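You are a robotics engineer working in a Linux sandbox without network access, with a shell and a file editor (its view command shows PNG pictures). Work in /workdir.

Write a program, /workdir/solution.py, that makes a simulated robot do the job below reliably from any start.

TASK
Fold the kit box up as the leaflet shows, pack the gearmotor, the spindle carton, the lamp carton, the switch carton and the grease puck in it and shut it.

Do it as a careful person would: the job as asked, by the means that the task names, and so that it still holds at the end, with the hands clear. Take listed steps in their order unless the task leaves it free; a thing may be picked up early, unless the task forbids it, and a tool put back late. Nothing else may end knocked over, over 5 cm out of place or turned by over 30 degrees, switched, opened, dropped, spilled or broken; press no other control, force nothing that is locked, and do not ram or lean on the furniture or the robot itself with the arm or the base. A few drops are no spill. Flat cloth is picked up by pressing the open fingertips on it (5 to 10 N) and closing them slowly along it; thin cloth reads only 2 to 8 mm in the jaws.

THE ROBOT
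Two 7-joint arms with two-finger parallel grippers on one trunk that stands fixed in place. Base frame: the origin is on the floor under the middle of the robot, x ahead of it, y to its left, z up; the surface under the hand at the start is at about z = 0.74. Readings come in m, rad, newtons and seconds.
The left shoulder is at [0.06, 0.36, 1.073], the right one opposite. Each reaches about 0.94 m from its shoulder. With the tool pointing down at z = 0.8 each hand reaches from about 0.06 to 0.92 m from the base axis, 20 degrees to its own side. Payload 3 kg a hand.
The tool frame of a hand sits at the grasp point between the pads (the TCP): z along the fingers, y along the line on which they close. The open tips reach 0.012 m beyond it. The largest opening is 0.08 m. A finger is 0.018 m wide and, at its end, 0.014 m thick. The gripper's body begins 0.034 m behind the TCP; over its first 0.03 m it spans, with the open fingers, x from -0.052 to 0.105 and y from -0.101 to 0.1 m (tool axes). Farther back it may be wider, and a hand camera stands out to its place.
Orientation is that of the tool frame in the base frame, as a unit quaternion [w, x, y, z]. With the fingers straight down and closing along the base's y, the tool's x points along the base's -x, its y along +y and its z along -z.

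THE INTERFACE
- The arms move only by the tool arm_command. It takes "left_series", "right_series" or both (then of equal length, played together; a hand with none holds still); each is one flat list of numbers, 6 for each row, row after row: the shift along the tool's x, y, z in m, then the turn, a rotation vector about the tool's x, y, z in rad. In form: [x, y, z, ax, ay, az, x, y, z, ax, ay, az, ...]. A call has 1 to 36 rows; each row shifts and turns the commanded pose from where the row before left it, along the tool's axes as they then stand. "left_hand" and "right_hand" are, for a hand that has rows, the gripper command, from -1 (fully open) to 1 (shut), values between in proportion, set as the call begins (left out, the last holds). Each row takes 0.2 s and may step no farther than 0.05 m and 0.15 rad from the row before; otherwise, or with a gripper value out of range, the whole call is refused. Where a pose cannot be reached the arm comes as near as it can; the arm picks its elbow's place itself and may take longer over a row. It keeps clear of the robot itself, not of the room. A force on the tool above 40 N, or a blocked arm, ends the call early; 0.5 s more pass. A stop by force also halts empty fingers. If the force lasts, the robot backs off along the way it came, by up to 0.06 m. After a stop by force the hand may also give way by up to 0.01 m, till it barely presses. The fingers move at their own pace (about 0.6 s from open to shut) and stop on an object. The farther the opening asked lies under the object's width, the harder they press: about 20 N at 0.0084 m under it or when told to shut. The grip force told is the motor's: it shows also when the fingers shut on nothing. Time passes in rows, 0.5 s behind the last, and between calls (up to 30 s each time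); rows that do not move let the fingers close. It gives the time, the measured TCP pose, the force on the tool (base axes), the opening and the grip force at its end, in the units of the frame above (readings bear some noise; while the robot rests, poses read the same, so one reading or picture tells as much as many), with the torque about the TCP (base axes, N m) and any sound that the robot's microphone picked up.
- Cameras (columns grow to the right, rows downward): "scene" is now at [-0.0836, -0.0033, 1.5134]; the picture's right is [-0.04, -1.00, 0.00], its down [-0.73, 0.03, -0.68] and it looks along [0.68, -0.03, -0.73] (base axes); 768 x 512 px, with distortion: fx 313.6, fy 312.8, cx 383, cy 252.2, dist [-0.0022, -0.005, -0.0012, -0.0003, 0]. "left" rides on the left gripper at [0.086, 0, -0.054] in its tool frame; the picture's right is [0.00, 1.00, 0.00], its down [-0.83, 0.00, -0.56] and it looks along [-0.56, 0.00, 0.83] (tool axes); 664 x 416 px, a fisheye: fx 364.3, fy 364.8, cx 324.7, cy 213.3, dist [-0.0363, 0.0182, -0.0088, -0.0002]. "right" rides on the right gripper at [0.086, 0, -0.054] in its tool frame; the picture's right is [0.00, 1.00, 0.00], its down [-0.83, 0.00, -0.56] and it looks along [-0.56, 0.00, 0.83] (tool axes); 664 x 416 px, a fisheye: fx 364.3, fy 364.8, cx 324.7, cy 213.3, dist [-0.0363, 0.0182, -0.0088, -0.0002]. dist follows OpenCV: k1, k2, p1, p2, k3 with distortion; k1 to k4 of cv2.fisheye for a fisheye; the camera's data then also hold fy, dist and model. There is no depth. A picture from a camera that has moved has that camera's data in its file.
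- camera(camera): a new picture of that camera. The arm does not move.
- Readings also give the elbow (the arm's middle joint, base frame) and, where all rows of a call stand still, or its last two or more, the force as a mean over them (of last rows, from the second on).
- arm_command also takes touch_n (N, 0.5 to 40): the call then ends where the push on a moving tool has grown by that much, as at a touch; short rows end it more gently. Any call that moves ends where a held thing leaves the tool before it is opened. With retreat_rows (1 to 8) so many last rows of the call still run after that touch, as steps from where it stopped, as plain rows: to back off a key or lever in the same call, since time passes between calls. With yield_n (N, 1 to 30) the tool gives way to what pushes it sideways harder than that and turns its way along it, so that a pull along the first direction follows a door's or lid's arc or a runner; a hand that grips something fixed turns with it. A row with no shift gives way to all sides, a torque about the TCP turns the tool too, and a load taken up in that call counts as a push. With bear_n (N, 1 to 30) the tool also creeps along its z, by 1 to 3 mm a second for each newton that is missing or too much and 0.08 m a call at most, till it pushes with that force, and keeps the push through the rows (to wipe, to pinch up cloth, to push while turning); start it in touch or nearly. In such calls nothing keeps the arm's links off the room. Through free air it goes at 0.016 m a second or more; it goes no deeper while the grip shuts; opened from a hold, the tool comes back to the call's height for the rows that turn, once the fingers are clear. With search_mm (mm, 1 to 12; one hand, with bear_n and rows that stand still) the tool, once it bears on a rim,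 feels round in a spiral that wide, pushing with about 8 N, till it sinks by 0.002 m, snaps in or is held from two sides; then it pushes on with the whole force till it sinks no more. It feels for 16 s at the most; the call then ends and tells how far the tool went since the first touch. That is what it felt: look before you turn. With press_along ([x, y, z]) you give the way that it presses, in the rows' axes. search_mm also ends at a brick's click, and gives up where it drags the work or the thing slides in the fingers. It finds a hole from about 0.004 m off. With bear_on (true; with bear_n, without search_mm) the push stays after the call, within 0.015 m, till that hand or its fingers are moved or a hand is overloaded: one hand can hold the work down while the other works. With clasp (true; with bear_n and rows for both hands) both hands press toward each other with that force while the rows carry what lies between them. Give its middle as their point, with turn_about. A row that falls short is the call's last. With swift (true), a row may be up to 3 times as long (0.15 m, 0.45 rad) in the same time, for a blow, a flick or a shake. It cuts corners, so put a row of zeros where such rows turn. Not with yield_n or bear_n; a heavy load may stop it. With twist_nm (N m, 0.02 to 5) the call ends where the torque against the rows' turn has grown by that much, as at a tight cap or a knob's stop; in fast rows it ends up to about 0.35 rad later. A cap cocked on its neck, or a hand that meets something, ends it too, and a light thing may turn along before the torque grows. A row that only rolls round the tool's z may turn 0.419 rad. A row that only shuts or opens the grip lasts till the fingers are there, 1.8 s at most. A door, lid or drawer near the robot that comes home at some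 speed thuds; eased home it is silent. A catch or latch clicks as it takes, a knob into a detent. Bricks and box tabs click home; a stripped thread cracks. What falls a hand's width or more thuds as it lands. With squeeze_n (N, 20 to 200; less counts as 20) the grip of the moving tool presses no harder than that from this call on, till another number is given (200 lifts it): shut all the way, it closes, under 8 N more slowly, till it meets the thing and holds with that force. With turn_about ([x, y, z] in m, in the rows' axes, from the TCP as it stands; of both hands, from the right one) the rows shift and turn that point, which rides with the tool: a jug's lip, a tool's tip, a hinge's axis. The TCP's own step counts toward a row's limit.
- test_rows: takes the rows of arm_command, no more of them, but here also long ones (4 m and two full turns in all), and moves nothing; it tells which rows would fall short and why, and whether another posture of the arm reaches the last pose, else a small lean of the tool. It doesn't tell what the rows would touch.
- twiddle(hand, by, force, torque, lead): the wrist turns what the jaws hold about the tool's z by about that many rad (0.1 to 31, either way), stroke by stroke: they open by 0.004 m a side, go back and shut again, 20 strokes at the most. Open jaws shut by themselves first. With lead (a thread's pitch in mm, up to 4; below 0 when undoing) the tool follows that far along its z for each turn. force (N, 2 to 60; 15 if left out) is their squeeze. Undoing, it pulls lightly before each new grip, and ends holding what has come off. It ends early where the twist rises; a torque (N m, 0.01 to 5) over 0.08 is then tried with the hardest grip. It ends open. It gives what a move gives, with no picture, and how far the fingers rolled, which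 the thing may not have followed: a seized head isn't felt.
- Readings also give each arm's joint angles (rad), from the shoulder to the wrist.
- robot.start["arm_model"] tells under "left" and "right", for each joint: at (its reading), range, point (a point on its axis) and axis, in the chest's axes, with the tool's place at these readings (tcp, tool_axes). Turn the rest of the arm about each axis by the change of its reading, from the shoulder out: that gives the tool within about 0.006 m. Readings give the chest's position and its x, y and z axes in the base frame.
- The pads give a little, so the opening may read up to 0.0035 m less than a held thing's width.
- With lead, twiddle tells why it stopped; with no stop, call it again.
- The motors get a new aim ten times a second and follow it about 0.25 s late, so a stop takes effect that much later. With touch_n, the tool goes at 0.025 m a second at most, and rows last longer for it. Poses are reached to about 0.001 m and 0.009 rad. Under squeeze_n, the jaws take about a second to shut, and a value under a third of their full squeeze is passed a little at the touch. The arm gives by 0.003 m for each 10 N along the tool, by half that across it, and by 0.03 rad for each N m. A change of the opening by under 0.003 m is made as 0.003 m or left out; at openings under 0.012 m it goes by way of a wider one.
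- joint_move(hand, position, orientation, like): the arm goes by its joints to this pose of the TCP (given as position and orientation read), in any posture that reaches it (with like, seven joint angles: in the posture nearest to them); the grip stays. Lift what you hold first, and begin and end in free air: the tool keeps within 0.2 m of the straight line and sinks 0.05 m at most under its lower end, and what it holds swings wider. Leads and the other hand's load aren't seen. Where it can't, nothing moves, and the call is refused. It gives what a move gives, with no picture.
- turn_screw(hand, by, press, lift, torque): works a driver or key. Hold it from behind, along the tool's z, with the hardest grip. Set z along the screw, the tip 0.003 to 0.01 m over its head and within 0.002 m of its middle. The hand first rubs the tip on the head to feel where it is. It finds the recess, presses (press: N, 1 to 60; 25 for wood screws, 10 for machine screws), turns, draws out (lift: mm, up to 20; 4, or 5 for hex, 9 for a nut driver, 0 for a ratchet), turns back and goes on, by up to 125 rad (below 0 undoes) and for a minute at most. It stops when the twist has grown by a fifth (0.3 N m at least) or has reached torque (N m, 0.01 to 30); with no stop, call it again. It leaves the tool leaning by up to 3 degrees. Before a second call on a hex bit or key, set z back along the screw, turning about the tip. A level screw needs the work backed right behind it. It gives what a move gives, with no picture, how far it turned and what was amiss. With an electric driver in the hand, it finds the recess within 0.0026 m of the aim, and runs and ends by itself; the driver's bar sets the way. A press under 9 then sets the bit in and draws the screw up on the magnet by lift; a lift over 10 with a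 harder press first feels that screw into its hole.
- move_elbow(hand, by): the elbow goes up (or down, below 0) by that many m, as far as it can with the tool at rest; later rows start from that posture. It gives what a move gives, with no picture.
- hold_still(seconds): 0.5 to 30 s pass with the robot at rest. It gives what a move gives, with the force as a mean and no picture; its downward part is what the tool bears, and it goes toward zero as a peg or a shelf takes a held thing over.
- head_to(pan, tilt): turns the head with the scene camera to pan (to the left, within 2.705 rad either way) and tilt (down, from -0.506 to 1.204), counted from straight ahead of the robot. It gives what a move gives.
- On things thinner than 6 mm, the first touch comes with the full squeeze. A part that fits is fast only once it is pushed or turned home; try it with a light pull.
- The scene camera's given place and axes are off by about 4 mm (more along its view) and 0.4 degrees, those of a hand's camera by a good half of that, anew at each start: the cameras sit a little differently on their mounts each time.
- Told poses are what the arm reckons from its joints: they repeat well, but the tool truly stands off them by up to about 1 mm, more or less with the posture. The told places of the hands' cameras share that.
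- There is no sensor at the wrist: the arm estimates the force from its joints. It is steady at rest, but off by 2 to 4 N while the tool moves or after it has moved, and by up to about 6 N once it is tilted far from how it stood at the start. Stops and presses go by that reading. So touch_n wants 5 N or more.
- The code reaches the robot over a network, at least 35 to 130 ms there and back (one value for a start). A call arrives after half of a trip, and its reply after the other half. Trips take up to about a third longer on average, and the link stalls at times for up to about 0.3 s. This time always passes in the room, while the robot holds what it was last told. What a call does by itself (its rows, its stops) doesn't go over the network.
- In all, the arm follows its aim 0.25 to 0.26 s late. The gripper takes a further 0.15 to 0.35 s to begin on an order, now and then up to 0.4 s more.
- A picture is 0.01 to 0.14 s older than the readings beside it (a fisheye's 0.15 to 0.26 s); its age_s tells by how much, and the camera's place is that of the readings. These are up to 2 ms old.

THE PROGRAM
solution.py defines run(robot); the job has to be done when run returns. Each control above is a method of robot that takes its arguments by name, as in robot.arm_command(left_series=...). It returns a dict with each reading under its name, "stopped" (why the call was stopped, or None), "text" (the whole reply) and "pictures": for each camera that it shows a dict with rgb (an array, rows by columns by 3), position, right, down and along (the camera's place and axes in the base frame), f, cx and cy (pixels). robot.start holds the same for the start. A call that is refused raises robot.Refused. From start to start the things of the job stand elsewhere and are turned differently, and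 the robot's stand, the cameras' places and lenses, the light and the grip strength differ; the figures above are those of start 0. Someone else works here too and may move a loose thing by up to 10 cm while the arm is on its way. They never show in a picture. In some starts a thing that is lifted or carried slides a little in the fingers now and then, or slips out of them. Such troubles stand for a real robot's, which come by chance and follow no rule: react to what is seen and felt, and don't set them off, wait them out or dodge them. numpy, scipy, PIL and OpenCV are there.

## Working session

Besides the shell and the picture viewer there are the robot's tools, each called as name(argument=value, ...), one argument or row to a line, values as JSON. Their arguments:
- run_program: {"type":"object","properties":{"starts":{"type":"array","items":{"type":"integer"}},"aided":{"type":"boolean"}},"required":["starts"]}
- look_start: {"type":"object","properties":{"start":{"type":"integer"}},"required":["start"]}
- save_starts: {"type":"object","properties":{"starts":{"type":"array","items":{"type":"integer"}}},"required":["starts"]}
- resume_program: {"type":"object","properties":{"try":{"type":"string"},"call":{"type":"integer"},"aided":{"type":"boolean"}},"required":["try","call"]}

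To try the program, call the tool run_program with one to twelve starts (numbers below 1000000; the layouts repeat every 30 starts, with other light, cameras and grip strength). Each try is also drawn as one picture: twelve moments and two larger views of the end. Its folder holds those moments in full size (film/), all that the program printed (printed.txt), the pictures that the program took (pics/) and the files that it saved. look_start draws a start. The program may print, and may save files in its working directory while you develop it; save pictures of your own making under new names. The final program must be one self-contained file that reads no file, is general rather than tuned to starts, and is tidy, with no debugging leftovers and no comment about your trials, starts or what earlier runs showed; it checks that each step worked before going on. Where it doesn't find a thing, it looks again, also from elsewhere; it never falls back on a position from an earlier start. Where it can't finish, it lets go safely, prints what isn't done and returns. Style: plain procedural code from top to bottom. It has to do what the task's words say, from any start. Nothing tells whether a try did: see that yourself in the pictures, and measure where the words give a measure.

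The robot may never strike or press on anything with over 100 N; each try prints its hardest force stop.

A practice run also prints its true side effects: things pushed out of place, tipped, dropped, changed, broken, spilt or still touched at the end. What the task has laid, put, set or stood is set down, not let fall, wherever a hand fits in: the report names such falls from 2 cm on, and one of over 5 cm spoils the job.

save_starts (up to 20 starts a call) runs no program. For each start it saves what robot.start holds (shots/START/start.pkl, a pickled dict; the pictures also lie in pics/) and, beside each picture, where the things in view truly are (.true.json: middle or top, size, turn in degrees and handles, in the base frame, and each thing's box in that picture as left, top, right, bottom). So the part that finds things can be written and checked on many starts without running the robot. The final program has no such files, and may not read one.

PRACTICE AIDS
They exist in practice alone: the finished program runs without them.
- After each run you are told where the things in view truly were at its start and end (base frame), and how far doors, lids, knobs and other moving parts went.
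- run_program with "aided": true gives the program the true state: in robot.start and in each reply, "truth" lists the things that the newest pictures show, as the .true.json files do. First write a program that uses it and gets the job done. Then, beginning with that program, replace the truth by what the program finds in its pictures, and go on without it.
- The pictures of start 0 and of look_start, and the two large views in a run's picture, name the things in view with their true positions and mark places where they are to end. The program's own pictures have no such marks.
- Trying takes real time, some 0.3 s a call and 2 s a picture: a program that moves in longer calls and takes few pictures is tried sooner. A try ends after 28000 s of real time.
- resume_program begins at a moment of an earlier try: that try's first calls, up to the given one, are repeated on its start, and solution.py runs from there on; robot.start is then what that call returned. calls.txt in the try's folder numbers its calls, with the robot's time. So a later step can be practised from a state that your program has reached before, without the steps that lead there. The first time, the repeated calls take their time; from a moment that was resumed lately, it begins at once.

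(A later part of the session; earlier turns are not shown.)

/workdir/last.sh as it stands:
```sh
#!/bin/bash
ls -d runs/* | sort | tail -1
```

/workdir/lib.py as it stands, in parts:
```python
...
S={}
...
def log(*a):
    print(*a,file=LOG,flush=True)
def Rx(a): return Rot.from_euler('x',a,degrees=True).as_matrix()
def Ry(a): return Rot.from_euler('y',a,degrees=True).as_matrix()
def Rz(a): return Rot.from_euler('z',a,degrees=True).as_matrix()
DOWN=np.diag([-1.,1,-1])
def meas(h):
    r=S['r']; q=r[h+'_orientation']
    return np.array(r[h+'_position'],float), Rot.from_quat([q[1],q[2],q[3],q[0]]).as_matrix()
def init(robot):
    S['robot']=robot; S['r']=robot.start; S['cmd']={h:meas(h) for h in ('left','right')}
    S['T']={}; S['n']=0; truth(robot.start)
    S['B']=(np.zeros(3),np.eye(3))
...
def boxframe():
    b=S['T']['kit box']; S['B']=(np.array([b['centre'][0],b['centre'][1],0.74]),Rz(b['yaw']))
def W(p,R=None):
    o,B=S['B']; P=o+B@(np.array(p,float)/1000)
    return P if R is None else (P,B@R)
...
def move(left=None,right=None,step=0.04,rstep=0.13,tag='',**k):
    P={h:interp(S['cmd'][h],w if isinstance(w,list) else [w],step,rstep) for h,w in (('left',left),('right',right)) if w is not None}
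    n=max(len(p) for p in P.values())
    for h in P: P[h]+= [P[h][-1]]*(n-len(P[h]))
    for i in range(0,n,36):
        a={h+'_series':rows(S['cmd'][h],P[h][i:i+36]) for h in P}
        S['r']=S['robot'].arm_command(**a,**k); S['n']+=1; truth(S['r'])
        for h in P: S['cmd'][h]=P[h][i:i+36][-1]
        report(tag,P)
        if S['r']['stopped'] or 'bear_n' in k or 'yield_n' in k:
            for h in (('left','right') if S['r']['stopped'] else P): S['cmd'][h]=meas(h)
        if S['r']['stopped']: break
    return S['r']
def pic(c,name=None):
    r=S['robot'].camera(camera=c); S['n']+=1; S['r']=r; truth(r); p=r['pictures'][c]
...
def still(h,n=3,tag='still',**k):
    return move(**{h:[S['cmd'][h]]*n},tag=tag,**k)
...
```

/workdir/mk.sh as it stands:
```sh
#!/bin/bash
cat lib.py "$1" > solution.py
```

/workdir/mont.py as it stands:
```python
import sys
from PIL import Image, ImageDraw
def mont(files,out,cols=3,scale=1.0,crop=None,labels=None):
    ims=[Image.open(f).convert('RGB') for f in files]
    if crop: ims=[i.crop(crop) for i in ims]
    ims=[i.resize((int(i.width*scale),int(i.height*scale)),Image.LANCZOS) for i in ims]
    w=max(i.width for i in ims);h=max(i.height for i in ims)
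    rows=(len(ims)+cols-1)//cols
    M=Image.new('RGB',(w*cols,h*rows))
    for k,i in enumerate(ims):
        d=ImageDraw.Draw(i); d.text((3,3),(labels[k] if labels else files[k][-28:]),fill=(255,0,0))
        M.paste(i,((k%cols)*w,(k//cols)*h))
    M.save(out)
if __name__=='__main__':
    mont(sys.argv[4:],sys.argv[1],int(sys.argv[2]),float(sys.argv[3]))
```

```bash
cd /workdir
python3 - <<'E'
s=open('lib.py').read()
s=s.replace("""        if S['r']['stopped']: break""","""        if S['r']['stopped']: break
        for h in P:
            if np.linalg.norm(meas(h)[0]-S['cmd'][h][0])>0.016: log('SHORT',h); S['cmd'][h]=meas(h)""")
open('lib.py','w').write(s)
E
cat > e2.py <<'E'
def run(robot):
    init(robot); boxframe()
    R0=Rz(90)@DOWN
    def P(xq,w,phi,press,y=0):
        Q=np.array([xq,y,3.1-press]); M=Ry(phi)
        return W(Q+M@np.array([-(w/2+13.5),0,12]),M@R0)
    move(left=W([-100,330,150],Rz(-90)@DOWN),left_hand=-1,right_hand=-1,right=W([-106,0,100],R0))
    move(left=W([-100,230,60],Rx(-35)@Rz(-90)@DOWN),right=P(-52.5,80,0,-10))
    move(right=P(-52.5,80,0,8),step=0.003,tag='press')
    pic('left','a0')
    g=lambda w:1-w/40
    still('right',4,right_hand=g(72),tag='close')
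    pic('left','a1')
    xq=-53.2
    for th,wc in ((4,72),(8,72),(14,72),(22,72),(30,69),(45,66),(60,60)):
        t=np.radians(th); ex=-96.5-48*np.cos(t)-xq; ez=48*np.sin(t)
        phi=np.degrees(np.arctan2(ez,-ex)); w=np.hypot(ex,ez)-13.5
        move(right=P(xq,w,phi,8),rstep=0.03,tag=f'th{th} w{w:.1f} phi{phi:.1f}',right_hand=g(wc))
        pic('left',f'b{th}')
    still('right',4,right_hand=-1,tag='open')
    pic('left','c')
E
./mk.sh e2.py
```

```text
(no output)
```

run_program(
  starts=[4],
  aided=true,
)

```text
start 4: the program ran to its end; ended at 24 s after 22 calls; force stops 1, the hardest at 40 N; side effects: kit box is still touched; picture: runs/013_start4/film.png
truly, at the start (base frame, m): kit box middle [0.568, -0.111, 0.741], turned 3.0 degrees; gearmotor middle [0.458, 0.394, 0.756], turned -148.0 degrees; kit box inside top [0.568, -0.11, 0.743], turned 3.0 degrees; spindle carton middle [0.526, -0.386, 0.757], turned -97.0 degrees; lamp carton middle [0.575, -0.473, 0.756], turned -122.0 degrees; switch carton middle [0.801, -0.406, 0.751], turned 125.0 degrees; grease puck middle [0.662, 0.34, 0.755], turned 50.0 degrees; kit box left front ear middle [0.453, -0.244, 0.741], turned to -0.0 degrees (shut 90.0, open 0.0); kit box inner wall middle [0.576, -0.291, 0.741], turned to 0.0 degrees (shut 90.0, open 0.0); kit box wall top middle [0.575, -0.264, 0.741], turned to 0.0 degrees (shut 90.0, open 0.0); kit box front wall middle [0.574, -0.237, 0.741], turned to -0.0 degrees (shut 90.0, open 0.0); kit box left back ear middle [0.441, 0.008, 0.741], turned to 0.0 degrees (shut 90.0, open 0.0); kit box left lid wing middle [0.445, 0.133, 0.741], turned to 0.0 degrees (shut 90.0, open 0.0); kit box left side middle [0.447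, -0.117, 0.741], turned to 0.0 degrees (shut 90.0, open 0.0); kit box back wall middle [0.562, 0.014, 0.741], turned to -0.0 degrees (shut 90.0, open 0.0); kit box lid middle [0.556, 0.135, 0.741], turned to 0.0 degrees (shut 90.0, open 0.0)
truly, at the end (base frame, m): kit box middle [0.578, -0.109, 0.741], turned 3.0 degrees; gearmotor middle [0.458, 0.394, 0.756], turned -148.0 degrees; kit box inside top [0.578, -0.107, 0.743], turned 3.0 degrees; spindle carton middle [0.526, -0.386, 0.757], turned -97.0 degrees; lamp carton middle [0.575, -0.473, 0.756], turned -122.0 degrees; switch carton middle [0.801, -0.406, 0.751], turned 125.0 degrees; kit box left side middle [0.457, -0.115, 0.742], turned to 0.3 degrees (shut 90.0, open 0.0); kit box left lid wing middle [0.453, 0.134, 0.742], turned to 0.1 degrees (shut 90.0, open 0.0); kit box left back ear middle [0.451, 0.01, 0.742], turned to 0.3 degrees (shut 90.0, open 0.0); kit box lid middle [0.564, 0.137, 0.742], turned to -0.0 degrees (shut 90.0, open 0.0); kit box left front ear middle [0.464, -0.243, 0.742], turned to 0.2 degrees (shut 90.0, open 0.0); kit box back wall middle [0.571, 0.017, 0.741], turned to 0.0 degrees (shut 90.0, open 0.0); kit box front wall middle [0.585, -0.235, 0.742], turned to 0.2 degrees (shut 90.0, open 0.0); kit box lid flap middle [0.558, 0.253, 0.742], turned to 0.0 degrees (shut 90.0, open 0.0); kit box wall top middle [0.586, -0.262, 0.742], turned to -0.0 degrees (shut 90.0, open 0.0); kit box inner wall middle [0.588, -0.289, 0.742], turned to -0.0 degrees (shut 90.0, open 0.0)
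truly, parts that move: kit box left front ear turns from 90 (shut) to 0 (open) degrees: -0 at the start, -0 to 0.2 on the way, 0.2 at the end; kit box inner wall turns from 90 (shut) to 0 (open) degrees: 0 at the start, 0 to 0 on the way, -0 at the end; kit box wall top turns from 90 (shut) to 0 (open) degrees: 0 at the start, 0 to 0 on the way, -0 at the end; kit box front wall turns from 90 (shut) to 0 (open) degrees: -0 at the start, -0 to 0.3 on the way, 0.2 at the end; kit box left back ear turns from 90 (shut) to 0 (open) degrees: 0 at the start, 0 to 0.3 on the way, 0.3 at the end; kit box left lid wing turns from 90 (shut) to 0 (open) degrees: 0 at the start, 0 to 0.1 on the way, 0.1 at the end; kit box left side turns from 90 (shut) to 0 (open) degrees: 0 at the start, 0 to 7 on the way, 0.3 at the end; kit box back wall turns from 90 (shut) to 0 (open) degrees: -0 at the start, -0 to 0.1 on the way, 0 at the end
```

```bash
cd /workdir; d=$(./last.sh); cat $d/log.txt | cut -c1-260;  python3 -c "
from mont import mont
mont([f'$d/{n}.png' for n in ('a0','a1','b8','b22','b60','c')],'v/a.png',3,2,crop=(200,180,460,380))"
```

```text
[1]  t=3.2 l: p=[-99.8 329.8 150.1] err=[ 0.2 -0.2  0.1] a=0.2 F=[ 0.9  0.6 -0.7] w=79.9 r: p=[-105.7   -0.1   99.9] err=[ 0.3 -0.1 -0.1] a=0.4 F=[2.  1.  3.6] w=79.9 
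[2]  t=4.9 l: p=[-99.8 228.5  60.3] err=[ 0.2 -1.5  0.3] a=0.4 F=[ 0.3 -0.7 -1.6] w=79.9 r: p=[-106.1   -0.5   25.3] err=[-0.1 -0.5  0.2] a=0.3 F=[ 0.7 -0.9  3.4] w=79.9 
[3] press t=6.7 r: p=[-105.4    0.5   14. ] err=[0.6 0.5 6.9] a=1.1 F=[-7.  -1.1 17.4] w=79.2 
[4] pic left a0:  box [0. 0. 1.] yaw 3.0 tilt 0
[5] close t=8.8 r: p=[-105.3    0.6   14. ] err=[0.7 0.6 6.9] a=1.3 F=[-2.  -0.9 14. ] w=73.6 
[6] pic left a1: LS=1 box [ 2.  -0.1  1. ] yaw 3.0 tilt 0
[7] th4 w77.7 phi2.1 t=10.2 r: p=[-104.3    0.8   15.2] err=[0.8 0.8 6.2] a=1.5 F=[-2.5 -2.  14.3] w=73.3 
[8] pic left b4: LS=4 box [ 2.  -0.1  1. ] yaw 3.0 tilt 0
[9] th8 w77.6 phi4.2 t=11.6 r: p=[-103.6    0.7   16.7] err=[0.9 0.7 5.8] a=1.4 F=[-2.8 -1.1 14.6] w=73.3 
[10] pic left b8: LS=7 box [ 3.  -0.2  1. ] yaw 3.0 tilt 0
[11] th14 w77.1 phi7.4 t=12.9 r: p=[-102.     0.6   19.2] err=[1.3 0.6 5.5] a=1.3 F=[-2.2  1.4 11. ] w=71.9 
[12] pic left b14:  box [ 2.  -0.1  1. ] yaw 3.0 tilt 0
[13] th22 w76.1 phi11.6 t=14.5 r: p=[-100.4    0.6   22.6] err=[0.9 0.6 5.4] a=1.0 F=[-3.9 -1.2 12.8] w=71.6 
[14] pic left b22:  box [ 2.  -0.1  1. ] yaw 3.0 tilt 0
[15] th30 w74.7 phi15.8 t=16.1 r: p=[-97.9   0.4  25.6] err=[1.  0.4 5.1] a=1.1 F=[-3.  -0.6 10.9] w=68.0 
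[16] pic left b30:  box [ 2.  -0.1  1. ] yaw 3.0 tilt 0
[17] th45 w70.9 phi23.7 t=18.4 r: p=[-92.5   0.6  31.8] err=[0.7 0.6 6. ] a=1.1 F=[-1.2  0.4  3.5] w=66.7 STOP stopped in row 5 (right hand): the force on the tool passed its limit at 40 N (the reading 
[18] pic left b45:  box [ 3.  -0.2  1. ] yaw 3.0 tilt 0
[19] th60 w65.6 phi31.7 t=20.5 r: p=[-86.2   0.6  33.5] err=[0.1 0.6 3.9] a=0.3 F=[-5.8 -0.1 17.8] w=57.8 
[20] pic left b60:  box [ 2.  -0.1  1. ] yaw 3.0 tilt 0
[21] open t=23.7 r: p=[-86.4   1.5  39.2] err=[-0.2  1.5  9.6] a=1.2 F=[-2.9 -0.6 10.1] w=78.5 
[22] pic left c:  box [10.1  1.5  1. ] yaw 3.0 tilt 0
```

View /workdir/v/a.png

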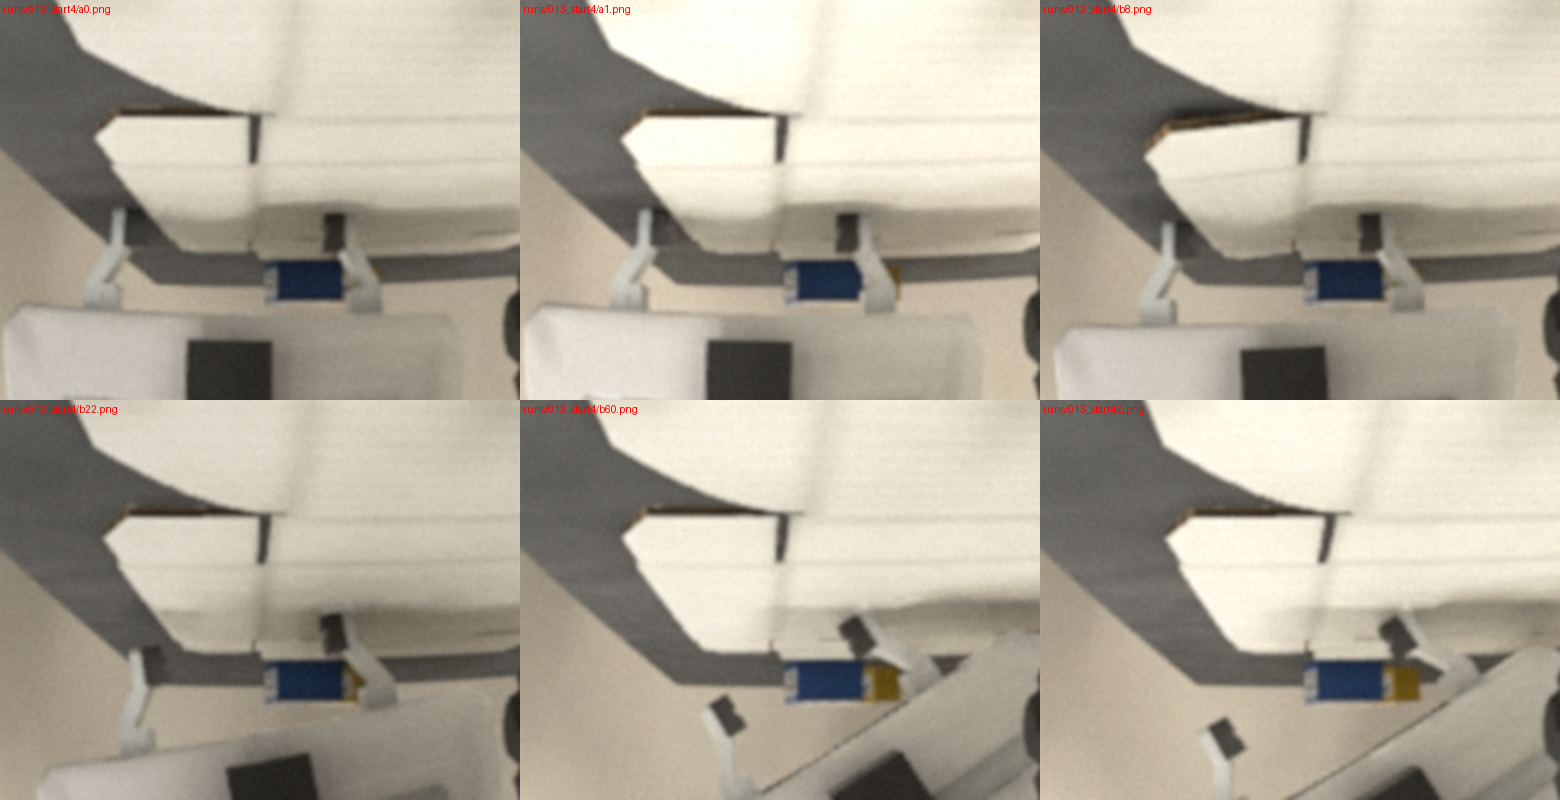

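```bash
cd /workdir; python3 - <<'E'
s=open('lib.py').read()
s=s.replace("""w={r[h+'_width']*1e3:.1f}\"""","""w={r[h+'_width']*1e3:.1f}/{r[h+'_gripper_force']:.1f}\"""")
open('lib.py','w').write(s)
s=open('e2.py').read()
s=s.replace("g(72),tag='close'","g(66),tag='close'").replace("((4,72),(8,72),(14,72),(22,72),(30,69),(45,66),(60,60))","((4,66),(8,66),(11,66),(14,66),(18,66),(22,66),(30,63),(45,60),(60,55))").replace("phi,8)","phi,11)").replace("80,0,8)","80,0,11)")
s=s.replace("    still('right',4,right_hand=-1,tag='open')","    move(right=P(xq-10,80,20,-10),tag='off')")
open('e2.py','w').write(s)
E
./mk.sh e2.py
```

```text
(no output)
```

run_program(
  starts=[4],
  aided=true,
)

```text
start 4: the program ran to its end; ended at 24 s after 26 calls; force stops 0; side effects: none; picture: runs/014_start4/film.png
truly, at the start (base frame, m): kit box middle [0.568, -0.111, 0.741], turned 3.0 degrees; gearmotor middle [0.458, 0.394, 0.756], turned -148.0 degrees; kit box inside top [0.568, -0.11, 0.743], turned 3.0 degrees; spindle carton middle [0.526, -0.386, 0.757], turned -97.0 degrees; lamp carton middle [0.575, -0.473, 0.756], turned -122.0 degrees; switch carton middle [0.801, -0.406, 0.751], turned 125.0 degrees; grease puck middle [0.662, 0.34, 0.755], turned 50.0 degrees; kit box left front ear middle [0.453, -0.244, 0.741], turned to -0.0 degrees (shut 90.0, open 0.0); kit box inner wall middle [0.576, -0.291, 0.741], turned to 0.0 degrees (shut 90.0, open 0.0); kit box wall top middle [0.575, -0.264, 0.741], turned to 0.0 degrees (shut 90.0, open 0.0); kit box front wall middle [0.574, -0.237, 0.741], turned to -0.0 degrees (shut 90.0, open 0.0); kit box left back ear middle [0.441, 0.008, 0.741], turned to 0.0 degrees (shut 90.0, open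 0.0); kit box left lid wing middle [0.445, 0.133, 0.741], turned to 0.0 degrees (shut 90.0, open 0.0); kit box left side middle [0.447, -0.117, 0.741], turned to 0.0 degrees (shut 90.0, open 0.0); kit box back wall middle [0.562, 0.014, 0.741], turned to -0.0 degrees (shut 90.0, open 0.0); kit box lid middle [0.556, 0.135, 0.741], turned to 0.0 degrees (shut 90.0, open 0.0)
truly, at the end (base frame, m): kit box middle [0.571, -0.11, 0.742], turned 3.0 degrees; gearmotor middle [0.458, 0.394, 0.756], turned -148.0 degrees; kit box inside top [0.571, -0.109, 0.743], turned 3.0 degrees; spindle carton middle [0.526, -0.386, 0.757], turned -97.0 degrees; lamp carton middle [0.575, -0.473, 0.756], turned -122.0 degrees; switch carton middle [0.801, -0.406, 0.751], turned 125.0 degrees; kit box left side middle [0.45, -0.116, 0.742], turned to 0.1 degrees (shut 90.0, open 0.0); kit box left lid wing middle [0.449, 0.134, 0.742], turned to 0.1 degrees (shut 90.0, open 0.0); kit box left back ear middle [0.445, 0.009, 0.742], turned to 0.5 degrees (shut 90.0, open 0.0); kit box lid middle [0.56, 0.136, 0.741], turned to 0.0 degrees (shut 90.0, open 0.0); kit box left front ear middle [0.456, -0.243, 0.742], turned to 0.1 degrees (shut 90.0, open 0.0); kit box back wall middle [0.565, 0.015, 0.742], turned to -0.0 degrees (shut 90.0, open 0.0); kit box front wall middle [0.577, -0.236, 0.742], turned to 0.1 degrees (shut 90.0, open 0.0); kit box lid flap middle [0.555, 0.252, 0.742], turned to 0.0 degrees (shut 90.0, open 0.0); kit box wall top middle [0.578, -0.263, 0.742], turned to -0.0 degrees (shut 90.0, open 0.0); kit box inner wall middle [0.579, -0.29, 0.742], turned to -0.0 degrees (shut 90.0, open 0.0)
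truly, parts that move: kit box left front ear turns from 90 (shut) to 0 (open) degrees: -0 at the start, -0 to 0.1 on the way, 0.1 at the end; kit box inner wall turns from 90 (shut) to 0 (open) degrees: 0 at the start, 0 to 0 on the way, -0 at the end; kit box wall top turns from 90 (shut) to 0 (open) degrees: 0 at the start, 0 to 0 on the way, -0 at the end; kit box front wall turns from 90 (shut) to 0 (open) degrees: -0 at the start, -0 to 0.1 on the way, 0.1 at the end; kit box left back ear turns from 90 (shut) to 0 (open) degrees: 0 at the start, 0 to 0.5 on the way, 0.5 at the end; kit box left lid wing turns from 90 (shut) to 0 (open) degrees: 0 at the start, 0 to 0.1 on the way, 0.1 at the end; kit box left side turns from 90 (shut) to 0 (open) degrees: 0 at the start, 0 to 10.4 on the way, 0.1 at the end; kit box back wall turns from 90 (shut) to 0 (open) degrees: -0 at the start, -0 to 0.2 on the way, -0 at the end
```

```bash
cd /workdir; d=$(./last.sh); cat $d/log.txt | cut -c1-200
```

```text
[1]  t=3.2 l: p=[-99.9 329.7 149.9] err=[ 0.1 -0.3 -0.1] a=0.1 F=[ 0.8  0.8 -0.7] w=79.9/0.1 r: p=[-106.5   -0.2  100. ] err=[-0.5 -0.2  0. ] a=0.3 F=[0.8 0.7 3.1] w=79.9/0.0 
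[2]  t=5.1 l: p=[-99.8 228.6  60.1] err=[ 0.2 -1.4  0.1] a=0.4 F=[ 0.3 -0.7 -1.9] w=79.9/0.0 r: p=[-106.3   -0.9   25.5] err=[-0.3 -0.9  0.4] a=0.1 F=[1.  2.  3.3] w=79.9/0.0 
[3] press t=7.1 r: p=[-105.2    0.2   13.5] err=[0.8 0.2 9.4] a=1.6 F=[-6.8 -1.9 25.2] w=79.2/0.0 
[4] pic left a0:  box [0. 0. 1.] yaw 3.0 tilt 0
[5] close t=9.3 r: p=[-104.9    0.7   13.7] err=[1.1 0.7 9.6] a=1.5 F=[-6.3 -2.8 25.3] w=68.0/6.8 
[6] pic left a1: LS=1, LBE=0 box [5.  0.7 1. ] yaw 3.0 tilt 0
[7] th4 w77.7 phi2.1 t=10.6 r: p=[-104.4    1.    14.8] err=[0.7 1.  8.8] a=1.8 F=[-6.  -1.9 22.2] w=67.7/5.7 
[8] pic left b4: LS=3, LBE=0 box [5.  0.7 1. ] yaw 3.0 tilt 0
[9] th8 w77.6 phi4.2 t=12.1 r: p=[-103.7    0.9   16.3] err=[0.8 0.9 8.4] a=1.7 F=[-6.9 -2.6 19.6] w=67.7/5.5 
[10] pic left b8: LS=7, LBE=0 box [5.  0.7 1. ] yaw 3.0 tilt 0
[11] th11 w77.4 phi5.8 t=13.4 r: p=[-103.1    0.9   17.4] err=[0.8 0.9 8.1] a=1.7 F=[-5.9 -0.7 18.5] w=67.7/5.1 
[12] pic left b11: LS=9, LBE=0 box [5.  0.7 1. ] yaw 3.0 tilt 0
[13] th14 w77.1 phi7.4 t=14.6 r: p=[-102.5    0.9   18.3] err=[0.8 0.9 7.6] a=1.8 F=[-7.5 -1.1 19.3] w=67.3/4.4 
[14] pic left b14: LS=10, LBE=0 box [6.  0.7 1. ] yaw 3.0 tilt 0
[15] th18 w76.7 phi9.5 t=16.0 r: p=[-100.9    0.9   19.7] err=[1.5 0.9 7.2] a=1.5 F=[-4.9 -1.  17. ] w=65.3/0.0 
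[16] pic left b18: LBE=0 box [5.  0.7 1. ] yaw 3.0 tilt 0
[17] th22 w76.1 phi11.6 t=17.3 r: p=[-100.     0.8   21. ] err=[1.3 0.8 6.8] a=1.6 F=[-6.  -0.8 16.9] w=65.3/0.1 
[18] pic left b22: LBE=0 box [5.  0.7 1. ] yaw 3.0 tilt 0
[19] th30 w74.7 phi15.8 t=18.9 r: p=[-97.4   1.   24.1] err=[1.5 1.  6.6] a=1.2 F=[-3.6  1.  16.2] w=61.4/0.0 
[20] pic left b30: LBE=0 box [5.  0.7 1. ] yaw 3.0 tilt 0
[21] th45 w70.9 phi23.7 t=20.8 r: p=[-93.3   0.5  29.2] err=[-0.1  0.5  6.4] a=1.1 F=[-6.  -0.1 17.2] w=60.7/0.0 
[22] pic left b45: LBE=0 box [5.  0.7 1. ] yaw 3.0 tilt 0
[23] th60 w65.6 phi31.7 t=22.9 r: p=[-86.6   0.6  32.4] err=[-0.3  0.6  5.8] a=0.6 F=[-5.6 -1.4 17. ] w=53.1/0.1 
[24] pic left b60: LBE=0 box [4.  0.8 1. ] yaw 3.0 tilt 0
[25] off t=24.2 r: p=[-109.6   -0.1   42.8] err=[-0.2 -0.1  0.1] a=0.1 F=[0.9 0.9 1.8] w=54.8/0.2 
[26] pic left c: LBE=0 box [3.  0.8 2. ] yaw 3.0 tilt 0
```

```bash
cd /workdir
cat > e2.py <<'E'
def run(robot):
    init(robot); boxframe()
    R0=Rz(90)@DOWN
    def P(xq,y,phi,press,w=80):
        Q=np.array([xq,y,3.1-press]); M=Ry(phi)
        return W(Q+M@np.array([-(w/2+(13.5 if phi>=0 else 0)),0,12]),M@R0)
    def P2(x,y,phi,press):
        M=Ry(phi); return W(np.array([x,y,3.1-press])+M@np.array([-13.5 if phi>0 else 0,0,12]),M@R0)
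    move(left=W([0,300,100],Rz(-90)@DOWN),left_hand=-1,right_hand=1,right=W([0,-30,100],R0))
    for phi in (0,10):
        boxframe()
        move(right=P2(0,-30,phi,-5)); move(right=P2(0,-30,phi,9),step=0.003,tag=f'press{phi}')
        for d in (10,20): move(right=P2(0,-30+d,phi,9),step=0.003,tag='drag')
        pic('scene')
        for d in (10,0): move(right=P2(0,-30+d,phi,9),step=0.003,tag='drag')
        pic('scene')
        move(right=P2(0,-30,phi,-10))
    boxframe()
    move(left=W([0,300,25],Rz(-90)@DOWN)); move(left=W([0,300,2],Rz(-90)@DOWN),step=0.003,tag='hold')
    for phi in (0,10):
        move(right=P2(0,-30,phi,-5)); move(right=P2(0,-30,phi,7),step=0.003,tag=f'press{phi}')
        for d in (15,30,15,0): move(right=P2(0,-30+d,phi,7),left=S['cmd']['left'],step=0.003,tag='slide'); pic('scene')
        move(right=P2(0,-30,phi,-10))
E
./mk.sh e2.py
```

```text
(no output)
```

run_program(
  starts=[4],
  aided=true,
)

```text
start 4: the program ran to its end; ended at 49 s after 43 calls; force stops 2, the hardest at 40 N; side effects: kit box lid is still touched; picture: runs/015_start4/film.png
truly, at the start (base frame, m): kit box middle [0.568, -0.111, 0.741], turned 3.0 degrees; gearmotor middle [0.458, 0.394, 0.756], turned -148.0 degrees; kit box inside top [0.568, -0.11, 0.743], turned 3.0 degrees; spindle carton middle [0.526, -0.386, 0.757], turned -97.0 degrees; lamp carton middle [0.575, -0.473, 0.756], turned -122.0 degrees; switch carton middle [0.801, -0.406, 0.751], turned 125.0 degrees; grease puck middle [0.662, 0.34, 0.755], turned 50.0 degrees; kit box left front ear middle [0.453, -0.244, 0.741], turned to -0.0 degrees (shut 90.0, open 0.0); kit box inner wall middle [0.576, -0.291, 0.741], turned to 0.0 degrees (shut 90.0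, open 0.0); kit box wall top middle [0.575, -0.264, 0.741], turned to 0.0 degrees (shut 90.0, open 0.0); kit box front wall middle [0.574, -0.237, 0.741], turned to -0.0 degrees (shut 90.0, open 0.0); kit box left back ear middle [0.441, 0.008, 0.741], turned to 0.0 degrees (shut 90.0, open 0.0); kit box left lid wing middle [0.445, 0.133, 0.741], turned to 0.0 degrees (shut 90.0, open 0.0); kit box left side middle [0.447, -0.117, 0.741], turned to 0.0 degrees (shut 90.0, open 0.0); kit box back wall middle [0.562, 0.014, 0.741], turned to -0.0 degrees (shut 90.0, open 0.0); kit box lid middle [0.556, 0.135, 0.741], turned to 0.0 degrees (shut 90.0, open 0.0)
truly, at the end (base frame, m): kit box middle [0.571, -0.109, 0.742], turned 3.0 degrees; gearmotor middle [0.458, 0.394, 0.756], turned -148.0 degrees; kit box inside top [0.571, -0.108, 0.743], turned 3.0 degrees; spindle carton middle [0.526, -0.386, 0.757], turned -97.0 degrees; lamp carton middle [0.575, -0.473, 0.756], turned -122.0 degrees; switch carton middle [0.801, -0.406, 0.751], turned 125.0 degrees; grease puck middle [0.662, 0.34, 0.755], turned 50.0 degrees; kit box lid middle [0.559, 0.137, 0.741], turned to -0.0 degrees (shut 90.0, open 0.0); kit box lid flap middle [0.554, 0.253, 0.741], turned to 0.2 degrees (shut 90.0, open 0.0); kit box front wall middle [0.577, -0.235, 0.742], turned to 0.0 degrees (shut 90.0, open 0.0); kit box left side middle [0.451, -0.115, 0.742], turned to 0.2 degrees (shut 90.0, open 0.0); kit box left lid wing middle [0.448, 0.135, 0.741], turned to 0.1 degrees (shut 90.0, open 0.0); kit box right lid wing middle [0.67, 0.145, 0.741], turned to 0.1 degrees (shut 90.0, open 0.0); kit box wall top middle [0.579, -0.262, 0.742], turned to -0.0 degrees (shut 90.0, open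 0.0); kit box right side middle [0.692, -0.103, 0.742], turned to 0.2 degrees (shut 90.0, open 0.0); kit box left front ear middle [0.457, -0.242, 0.742], turned to 0.0 degrees (shut 90.0, open 0.0)
truly, parts that move: kit box left front ear turns from 90 (shut) to 0 (open) degrees: -0 at the start, -0 to -0 on the way, 0 at the end; kit box inner wall turns from 90 (shut) to 0 (open) degrees: 0 at the start, 0 to 0 on the way, -0 at the end; kit box wall top turns from 90 (shut) to 0 (open) degrees: 0 at the start, 0 to 0 on the way, -0 at the end; kit box front wall turns from 90 (shut) to 0 (open) degrees: -0 at the start, -0 to -0 on the way, 0 at the end; kit box left back ear turns from 90 (shut) to 0 (open) degrees: 0 at the start, 0 to 0 on the way, 0 at the end; kit box left lid wing turns from 90 (shut) to 0 (open) degrees: 0 at the start, 0 to 0.1 on the way, 0.1 at the end; kit box left side turns from 90 (shut) to 0 (open) degrees: 0 at the start, 0 to 0.2 on the way, 0.2 at the end; kit box back wall turns from 90 (shut) to 0 (open) degrees: -0 at the start, -0 to -0 on the way, -0 at the end
```

```bash
cd /workdir; d=$(./last.sh); cat $d/log.txt | sed 's/err=\[[^]]*\] a=[0-9.]*//g; s/w=[0-9./]*//g; s/pic scene None.*box/box/' | cut -c1-200
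```

```text
[1]  t=3.4 l: p=[ -0.2 299.8  99.4]  F=[ 0.8  0.8 -0.8]  r: p=[  0.2 -30.2 100.1]  F=[-0.1  0.4  1.8]  
[2]  t=4.5 r: p=[ -0.2 -29.7  20. ]  F=[0.3 0.5 2.9]  
[3] press0 t=6.1 r: p=[  0.4 -30.2  14.8]  F=[-5.6 -0.8 21.7]  
[4] drag t=7.2 r: p=[  1.6 -29.4  15.2]  F=[0.5 1.  3.4]  STOP stopped in row 2 (right hand): the force on the tool passed its limit at 40 N (the reading 
[5] drag t=9.1 r: p=[  2.4 -17.2  15.1]  F=[-0.2  1.4  2.5]  STOP stopped in row 7 (right hand): the force on the tool passed its limit at 40 N (the reading 
[6] box [2.5 8.9 2. ] yaw 3.0 tilt 0
[7] drag t=10.8 r: p=[  2.4 -18.3  14.7]  F=[-1.1  4.3 18.5]  
[8] drag t=12.2 r: p=[  2.1 -26.9  14.7]  F=[-1.3  6.4 17.7]  
[9] box [3.1 1.8 1. ] yaw 3.0 tilt 0
[10]  t=13.5 r: p=[ -0.  -31.3  24.6]  F=[ 1.7 -0.1 -0.7]  
[11]  t=14.6 r: p=[-11.6 -30.8  22.6]  F=[-0.2  0.2  0.8]  
[12] press10 t=16.2 r: p=[-10.3 -30.8  15.1]  F=[-3.5 -0.4 19.2]  
[13] drag t=17.6 r: p=[ -7.8 -23.9  15. ]  F=[ 0.5 -6.5 18.9]  
[14] drag t=19.1 r: p=[ -6.9 -13.9  15.2]  F=[ 0.8 -8.4 19. ]  
[15] box [ 2.8 14.9  1. ] yaw 3.0 tilt 0
[16] drag t=20.7 r: p=[ -7.9 -17.3  15.3]  F=[ 1.4  7.2 14.6]  
[17] drag t=22.1 r: p=[ -8.8 -26.8  15.3]  F=[-1.4  8.3 18. ]  
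[18] box [1.2 3.9 1. ] yaw 3.0 tilt 0
[19]  t=23.2 r: p=[-11.3 -31.   26.1]  F=[ 0.5  0.7 -0.7]  
[20]  t=24.4 l: p=[ -0.3 299.7  25.2]  F=[ 0.   0.2 -0.2]  
[21] hold t=26.6 l: p=[ -0.  299.3  14.8]  F=[-11.    5.9  31.2]  
[22]  t=27.6 r: p=[ -0.4 -31.9  20.3]  F=[0.5 0.1 2.2]  
[23] press0 t=29.1 r: p=[  0.2 -31.5  14.8]  F=[-3.6 -3.2 17.4]  
[24] slide t=30.7 l: p=[  0.2 299.4  14.8]  F=[-10.    5.6  30.6]  r: p=[  2.  -20.9  15. ]  F=[ 2.6 -9.6 13.5]  
[25] box [ 0.9 -1.1  1. ] yaw 3.0 tilt 0
[26] slide t=32.5 l: p=[  0.3 299.5  14.8]  F=[-9.8  6.  30.6]  r: p=[ 2.2 -6.4 14.9]  F=[ 2.3 -9.8 17.3]  
[27] box [ 1.  -0.1  1. ] yaw 3.0 tilt 0
[28] slide t=34.3 l: p=[  0.7 299.4  14.9]  F=[-7.5  2.2 30. ]  r: p=[  1.1 -11.1  15. ]  F=[ 1.   8.7 12.5]  
[29] box [ 0.9 -1.1  1. ] yaw 3.0 tilt 0
[30] slide t=36.1 l: p=[  0.9 298.9  15. ]  F=[-7.1  2.4 29.6]  r: p=[  1.2 -25.7  15. ]  F=[ 0.1  9.1 14.5]  
[31] box [ 0.9 -1.1  1. ] yaw 3.0 tilt 0
[32]  t=37.8 r: p=[ -0.2 -30.   24.9]  F=[0.9 0.2 0.5]  
[33]  t=39.6 r: p=[-11.2 -31.7  21.7]  F=[0.  0.2 1.6]  
[34] press10 t=41.1 r: p=[-10.6 -31.5  15.4]  F=[-5.6 -0.1 14.9]  
[35] slide t=42.7 l: p=[  1.1 298.9  15. ]  F=[-6.2  3.  29.2]  r: p=[ -8.2 -22.3  15.5]  F=[  0.4 -15.4  15.6]  
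[36] box [ 0.9 -1.1  1. ] yaw 3.0 tilt 0
[37] slide t=44.5 l: p=[  1.1 298.9  15. ]  F=[-6.2  3.1 29.1]  r: p=[-7.3 -7.2 15.3]  F=[ -0.5 -14.7  17. ]  
[38] box [ 0.9 -1.1  1. ] yaw 3.0 tilt 0
[39] slide t=46.3 l: p=[  1.1 298.9  15. ]  F=[-6.9  2.7 29.7]  r: p=[ -8.  -10.1  15.8]  F=[ 3.5 13.7 11.3]  
[40] box [ 0.9 -1.1  1. ] yaw 3.0 tilt 0
[41] slide t=48.0 l: p=[  1.  298.8  14.9]  F=[-5.9  2.2 28.5]  r: p=[ -9.  -25.8  16. ]  F=[ 1.1 12.7 11.8]  
[42] box [ 0.9 -1.1  1. ] yaw 3.0 tilt 0
[43]  t=49.0 r: p=[-11.4 -31.7  26.7]  F=[-0.5  0.5  1.6]  
```

```bash
cd /workdir
cat > e2.py <<'E'
def run(robot):
    init(robot); boxframe()
    R0=Rz(90)@DOWN
    def P(xq,w,phi,press,y=0):
        Q=np.array([xq,y,3.1-press]); M=Ry(phi)
        return W(Q+M@np.array([-(w/2+13.5),0,12]),M@R0)
    move(left=W([-100,330,150],Rz(-90)@DOWN),left_hand=-1,right_hand=-1,right=W([-106,0,100],R0))
    move(left=W([-100,230,60],Rx(-35)@Rz(-90)@DOWN),right=P(-52.5,80,0,-10))
    move(right=P(-52.5,80,0.7,13),step=0.003,tag='press')
    pic('left','a0')
    g=lambda w:1-w/40
    for w in (76,72.5,69):
        still('right',3,right_hand=g(w),tag=f'close{w}')
        pic('left',f'a{w}')
    xq=-55.5
    for th,wc in ((8,69),(14,69),(20,69),(30,65.5),(45,62),(60,58)):
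        t=np.radians(th); ex=-96.5-48*np.cos(t)-xq; ez=48*np.sin(t)
        phi=np.degrees(np.arctan2(ez,-ex)); w=np.hypot(ex,ez)-13.5
        move(right=P(xq+2,w,phi+1,13),rstep=0.03,tag=f'th{th} w{w:.1f} phi{phi:.1f}',right_hand=g(wc))
        pic('left',f'b{th}')
    move(right=P(xq-10,80,20,-10),tag='off',right_hand=-1)
    pic('left','c')
E
./mk.sh e2.py
```

```text
(no output)
```

run_program(
  starts=[4],
  aided=true,
)

```text
start 4: the program ran to its end; ended at 29 s after 24 calls; force stops 1, the hardest at 40 N; side effects: none; picture: runs/016_start4/film.png
truly, at the start (base frame, m): kit box middle [0.568, -0.111, 0.741], turned 3.0 degrees; gearmotor middle [0.458, 0.394, 0.756], turned -148.0 degrees; kit box inside top [0.568, -0.11, 0.743], turned 3.0 degrees; spindle carton middle [0.526, -0.386, 0.757], turned -97.0 degrees; lamp carton middle [0.575, -0.473, 0.756], turned -122.0 degrees; switch carton middle [0.801, -0.406, 0.751], turned 125.0 degrees; grease puck middle [0.662, 0.34, 0.755], turned 50.0 degrees; kit box left front ear middle [0.453, -0.244, 0.741], turned to -0.0 degrees (shut 90.0, open 0.0); kit box inner wall middle [0.576, -0.291, 0.741], turned to 0.0 degrees (shut 90.0, open 0.0); kit box wall top middle [0.575, -0.264, 0.741], turned to 0.0 degrees (shut 90.0, open 0.0); kit box front wall middle [0.574, -0.237, 0.741], turned to -0.0 degrees (shut 90.0, open 0.0); kit box left back ear middle [0.441, 0.008, 0.741], turned to 0.0 degrees (shut 90.0, open 0.0); kit box left lid wing middle [0.445, 0.133, 0.741], turned to 0.0 degrees (shut 90.0, open 0.0); kit box left side middle [0.447, -0.117, 0.741], turned to 0.0 degrees (shut 90.0, open 0.0); kit box back wall middle [0.562, 0.014, 0.741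], turned to -0.0 degrees (shut 90.0, open 0.0); kit box lid middle [0.556, 0.135, 0.741], turned to 0.0 degrees (shut 90.0, open 0.0)
truly, at the end (base frame, m): kit box middle [0.575, -0.11, 0.741], turned 2.0 degrees; gearmotor middle [0.458, 0.394, 0.756], turned -148.0 degrees; kit box inside top [0.575, -0.109, 0.743], turned 2.0 degrees; spindle carton middle [0.526, -0.386, 0.757], turned -97.0 degrees; lamp carton middle [0.575, -0.473, 0.756], turned -122.0 degrees; switch carton middle [0.801, -0.406, 0.751], turned 125.0 degrees; kit box left side middle [0.454, -0.116, 0.742], turned to 0.9 degrees (shut 90.0, open 0.0); kit box left lid wing middle [0.453, 0.134, 0.742], turned to 0.0 degrees (shut 90.0, open 0.0); kit box left back ear middle [0.449, 0.009, 0.742], turned to 0.1 degrees (shut 90.0, open 0.0); kit box lid middle [0.564, 0.136, 0.741], turned to -0.0 degrees (shut 90.0, open 0.0); kit box left front ear middle [0.46, -0.243, 0.742], turned to 0.0 degrees (shut 90.0, open 0.0); kit box back wall middle [0.569, 0.015, 0.741], turned to 0.0 degrees (shut 90.0, open 0.0); kit box front wall middle [0.58, -0.236, 0.742], turned to 0.1 degrees (shut 90.0, open 0.0); kit box lid flap middle [0.559, 0.251, 0.741], turned to -0.0 degrees (shut 90.0, open 0.0); kit box wall top middle [0.581, -0.264, 0.742], turned to -0.0 degrees (shut 90.0, open 0.0); kit box inner wall middle [0.582, -0.29, 0.742], turned to -0.0 degrees (shut 90.0, open 0.0)
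truly, parts that move: kit box left front ear turns from 90 (shut) to 0 (open) degrees: -0 at the start, -0 to -0 on the way, 0 at the end; kit box inner wall turns from 90 (shut) to 0 (open) degrees: 0 at the start, 0 to 0 on the way, -0 at the end; kit box wall top turns from 90 (shut) to 0 (open) degrees: 0 at the start, 0 to 0 on the way, -0 at the end; kit box front wall turns from 90 (shut) to 0 (open) degrees: -0 at the start, -0 to 0.1 on the way, 0.1 at the end; kit box left back ear turns from 90 (shut) to 0 (open) degrees: 0 at the start, 0 to 0.1 on the way, 0.1 at the end; kit box left lid wing turns from 90 (shut) to 0 (open) degrees: 0 at the start, 0 to 0 on the way, 0 at the end; kit box left side turns from 90 (shut) to 0 (open) degrees: 0 at the start, 0 to 0.9 on the way, 0.9 at the end; kit box back wall turns from 90 (shut) to 0 (open) degrees: -0 at the start, -0 to 0.1 on the way, 0 at the end
```

```bash
cd /workdir; d=$(./last.sh); cat $d/log.txt | cut -c1-200 | tail -n +3
```

```text
[3] press t=7.3 r: p=[-105.3    0.4   13.6] err=[ 0.5  0.4 10.8] a=2.1 F=[-7.4 -1.9 27.9] w=78.9/0.0 
[4] pic left a0:  box [0. 0. 1.] yaw 3.0 tilt 0
[5] close76 t=8.8 r: p=[-104.8    0.7   13.5] err=[ 1.   0.7 10.7] a=2.3 F=[-6.8 -3.2 27.9] w=77.5/6.8 
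[6] pic left a76:  box [0. 0. 1.] yaw 3.0 tilt 0
[7] close72.5 t=15.2 r: p=[-104.9    0.9   13.5] err=[ 1.   0.9 10.7] a=2.3 F=[-6.4 -2.1 27.3] w=76.9/18.2 
[8] pic left a72.5:  box [0. 0. 1.] yaw 3.0 tilt 0
[9] close69 t=16.8 r: p=[-104.8    1.5   14. ] err=[ 1.1  1.5 11.2] a=2.7 F=[0.7 1.2 3. ] w=66.7/0.0 STOP stopped in row 2 (right hand): the force on the tool passed its limit at 40 N (the reading 
[10] pic left a69: LS=1 box [6.  0.7 1. ] yaw 3.0 tilt 0
[11] th8 w75.3 phi4.3 t=18.8 r: p=[-102.9    1.7   17.2] err=[ 0.5  1.7 10.4] a=1.6 F=[-7.6 -0.1 25.5] w=68.6/0.1 
[12] pic left b8: LS=1 box [7.  0.6 1. ] yaw 3.0 tilt 0
[13] th14 w74.8 phi7.6 t=20.3 r: p=[-101.8    1.5   19.2] err=[0.3 1.5 9.7] a=1.6 F=[-8.5 -1.9 26. ] w=68.3/0.0 
[14] pic left b14: LS=1 box [8.  0.6 1. ] yaw 3.0 tilt 0
[15] th20 w74.2 phi10.8 t=21.6 r: p=[-100.2    1.5   21.3] err=[0.4 1.5 9.1] a=1.4 F=[-5.9  1.2 23.6] w=68.3/0.1 
[16] pic left b20: LS=1 box [8.  0.6 1. ] yaw 3.0 tilt 0
[17] th30 w72.5 phi16.2 t=23.4 r: p=[-96.1   1.3  24.7] err=[1.4 1.3 8.4] a=1.2 F=[-6.5 -1.1 23.1] w=63.7/0.1 
[18] pic left b30: LS=1 box [7.  0.6 1. ] yaw 3.0 tilt 0
[19] th45 w68.8 phi24.4 t=25.3 r: p=[-91.5   1.4  29.8] err=[0.2 1.4 8.3] a=1.2 F=[-7.9 -0.7 27.3] w=63.0/0.1 
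[20] pic left b45: LS=1 box [8.  0.6 1. ] yaw 3.0 tilt 0
[21] th60 w63.7 phi32.6 t=27.2 r: p=[-84.    1.4  32.9] err=[0.6 1.4 7.7] a=0.8 F=[-6.9 -2.5 23.1] w=55.4/0.1 
[22] pic left b60: LS=1 box [7.  0.6 1. ] yaw 3.0 tilt 0
[23] off t=28.6 r: p=[-111.6   -0.3   42.2] err=[ 0.1 -0.3 -0.5] a=0.3 F=[ 1.1  0.1 -0.1] w=79.5/0.1 
[24] pic left c: LS=1 box [7.  0.6 1. ] yaw 2.0 tilt 0
```

```bash
cd /workdir; cat > e2.py <<'E'
def run(robot):
    init(robot); boxframe()
    R0=Rz(90)@DOWN
    def P(xq,w,phi,press,y=0):
        Q=np.array([xq,y,3.1-press]); M=Ry(phi)
        return W(Q+M@np.array([-(w/2+13.5),0,12]),M@R0)
    move(left=W([-100,330,150],Rz(-90)@DOWN),left_hand=-1,right_hand=-1,right=W([-106,0,100],R0))
    move(left=W([-100,230,60],Rx(-35)@Rz(-90)@DOWN),right=P(-52.5,80,0,-10))
    move(right=P(-52.5,80,0.7,11),step=0.003,tag='press')
    g=lambda w:1-w/40
    for w in (73,):
        still('right',1,right_hand=g(w),tag=f'close{w}')
        pic('left',f'a{w}')
    xq=-53.5
    for th,wc in ((8,73),(14,73),(20,73),(26,70),(34,70),(45,66),(60,61),(75,55)):
        t=np.radians(th); ex=-96.5-48*np.cos(t)-xq; ez=48*np.sin(t)
        phi=np.degrees(np.arctan2(ez,-ex)); w=np.hypot(ex,ez)-13.5
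        move(right=P(xq,w,phi+0.7,11),rstep=0.03,tag=f'th{th} w{w:.1f} phi{phi:.1f}',right_hand=g(wc))
        pic('left',f'b{th}')
    move(right=P(xq-20,80,20,-20),tag='off',right_hand=-1)
    pic('left','c')
E
./mk.sh e2.py
```

```text
(no output)
```

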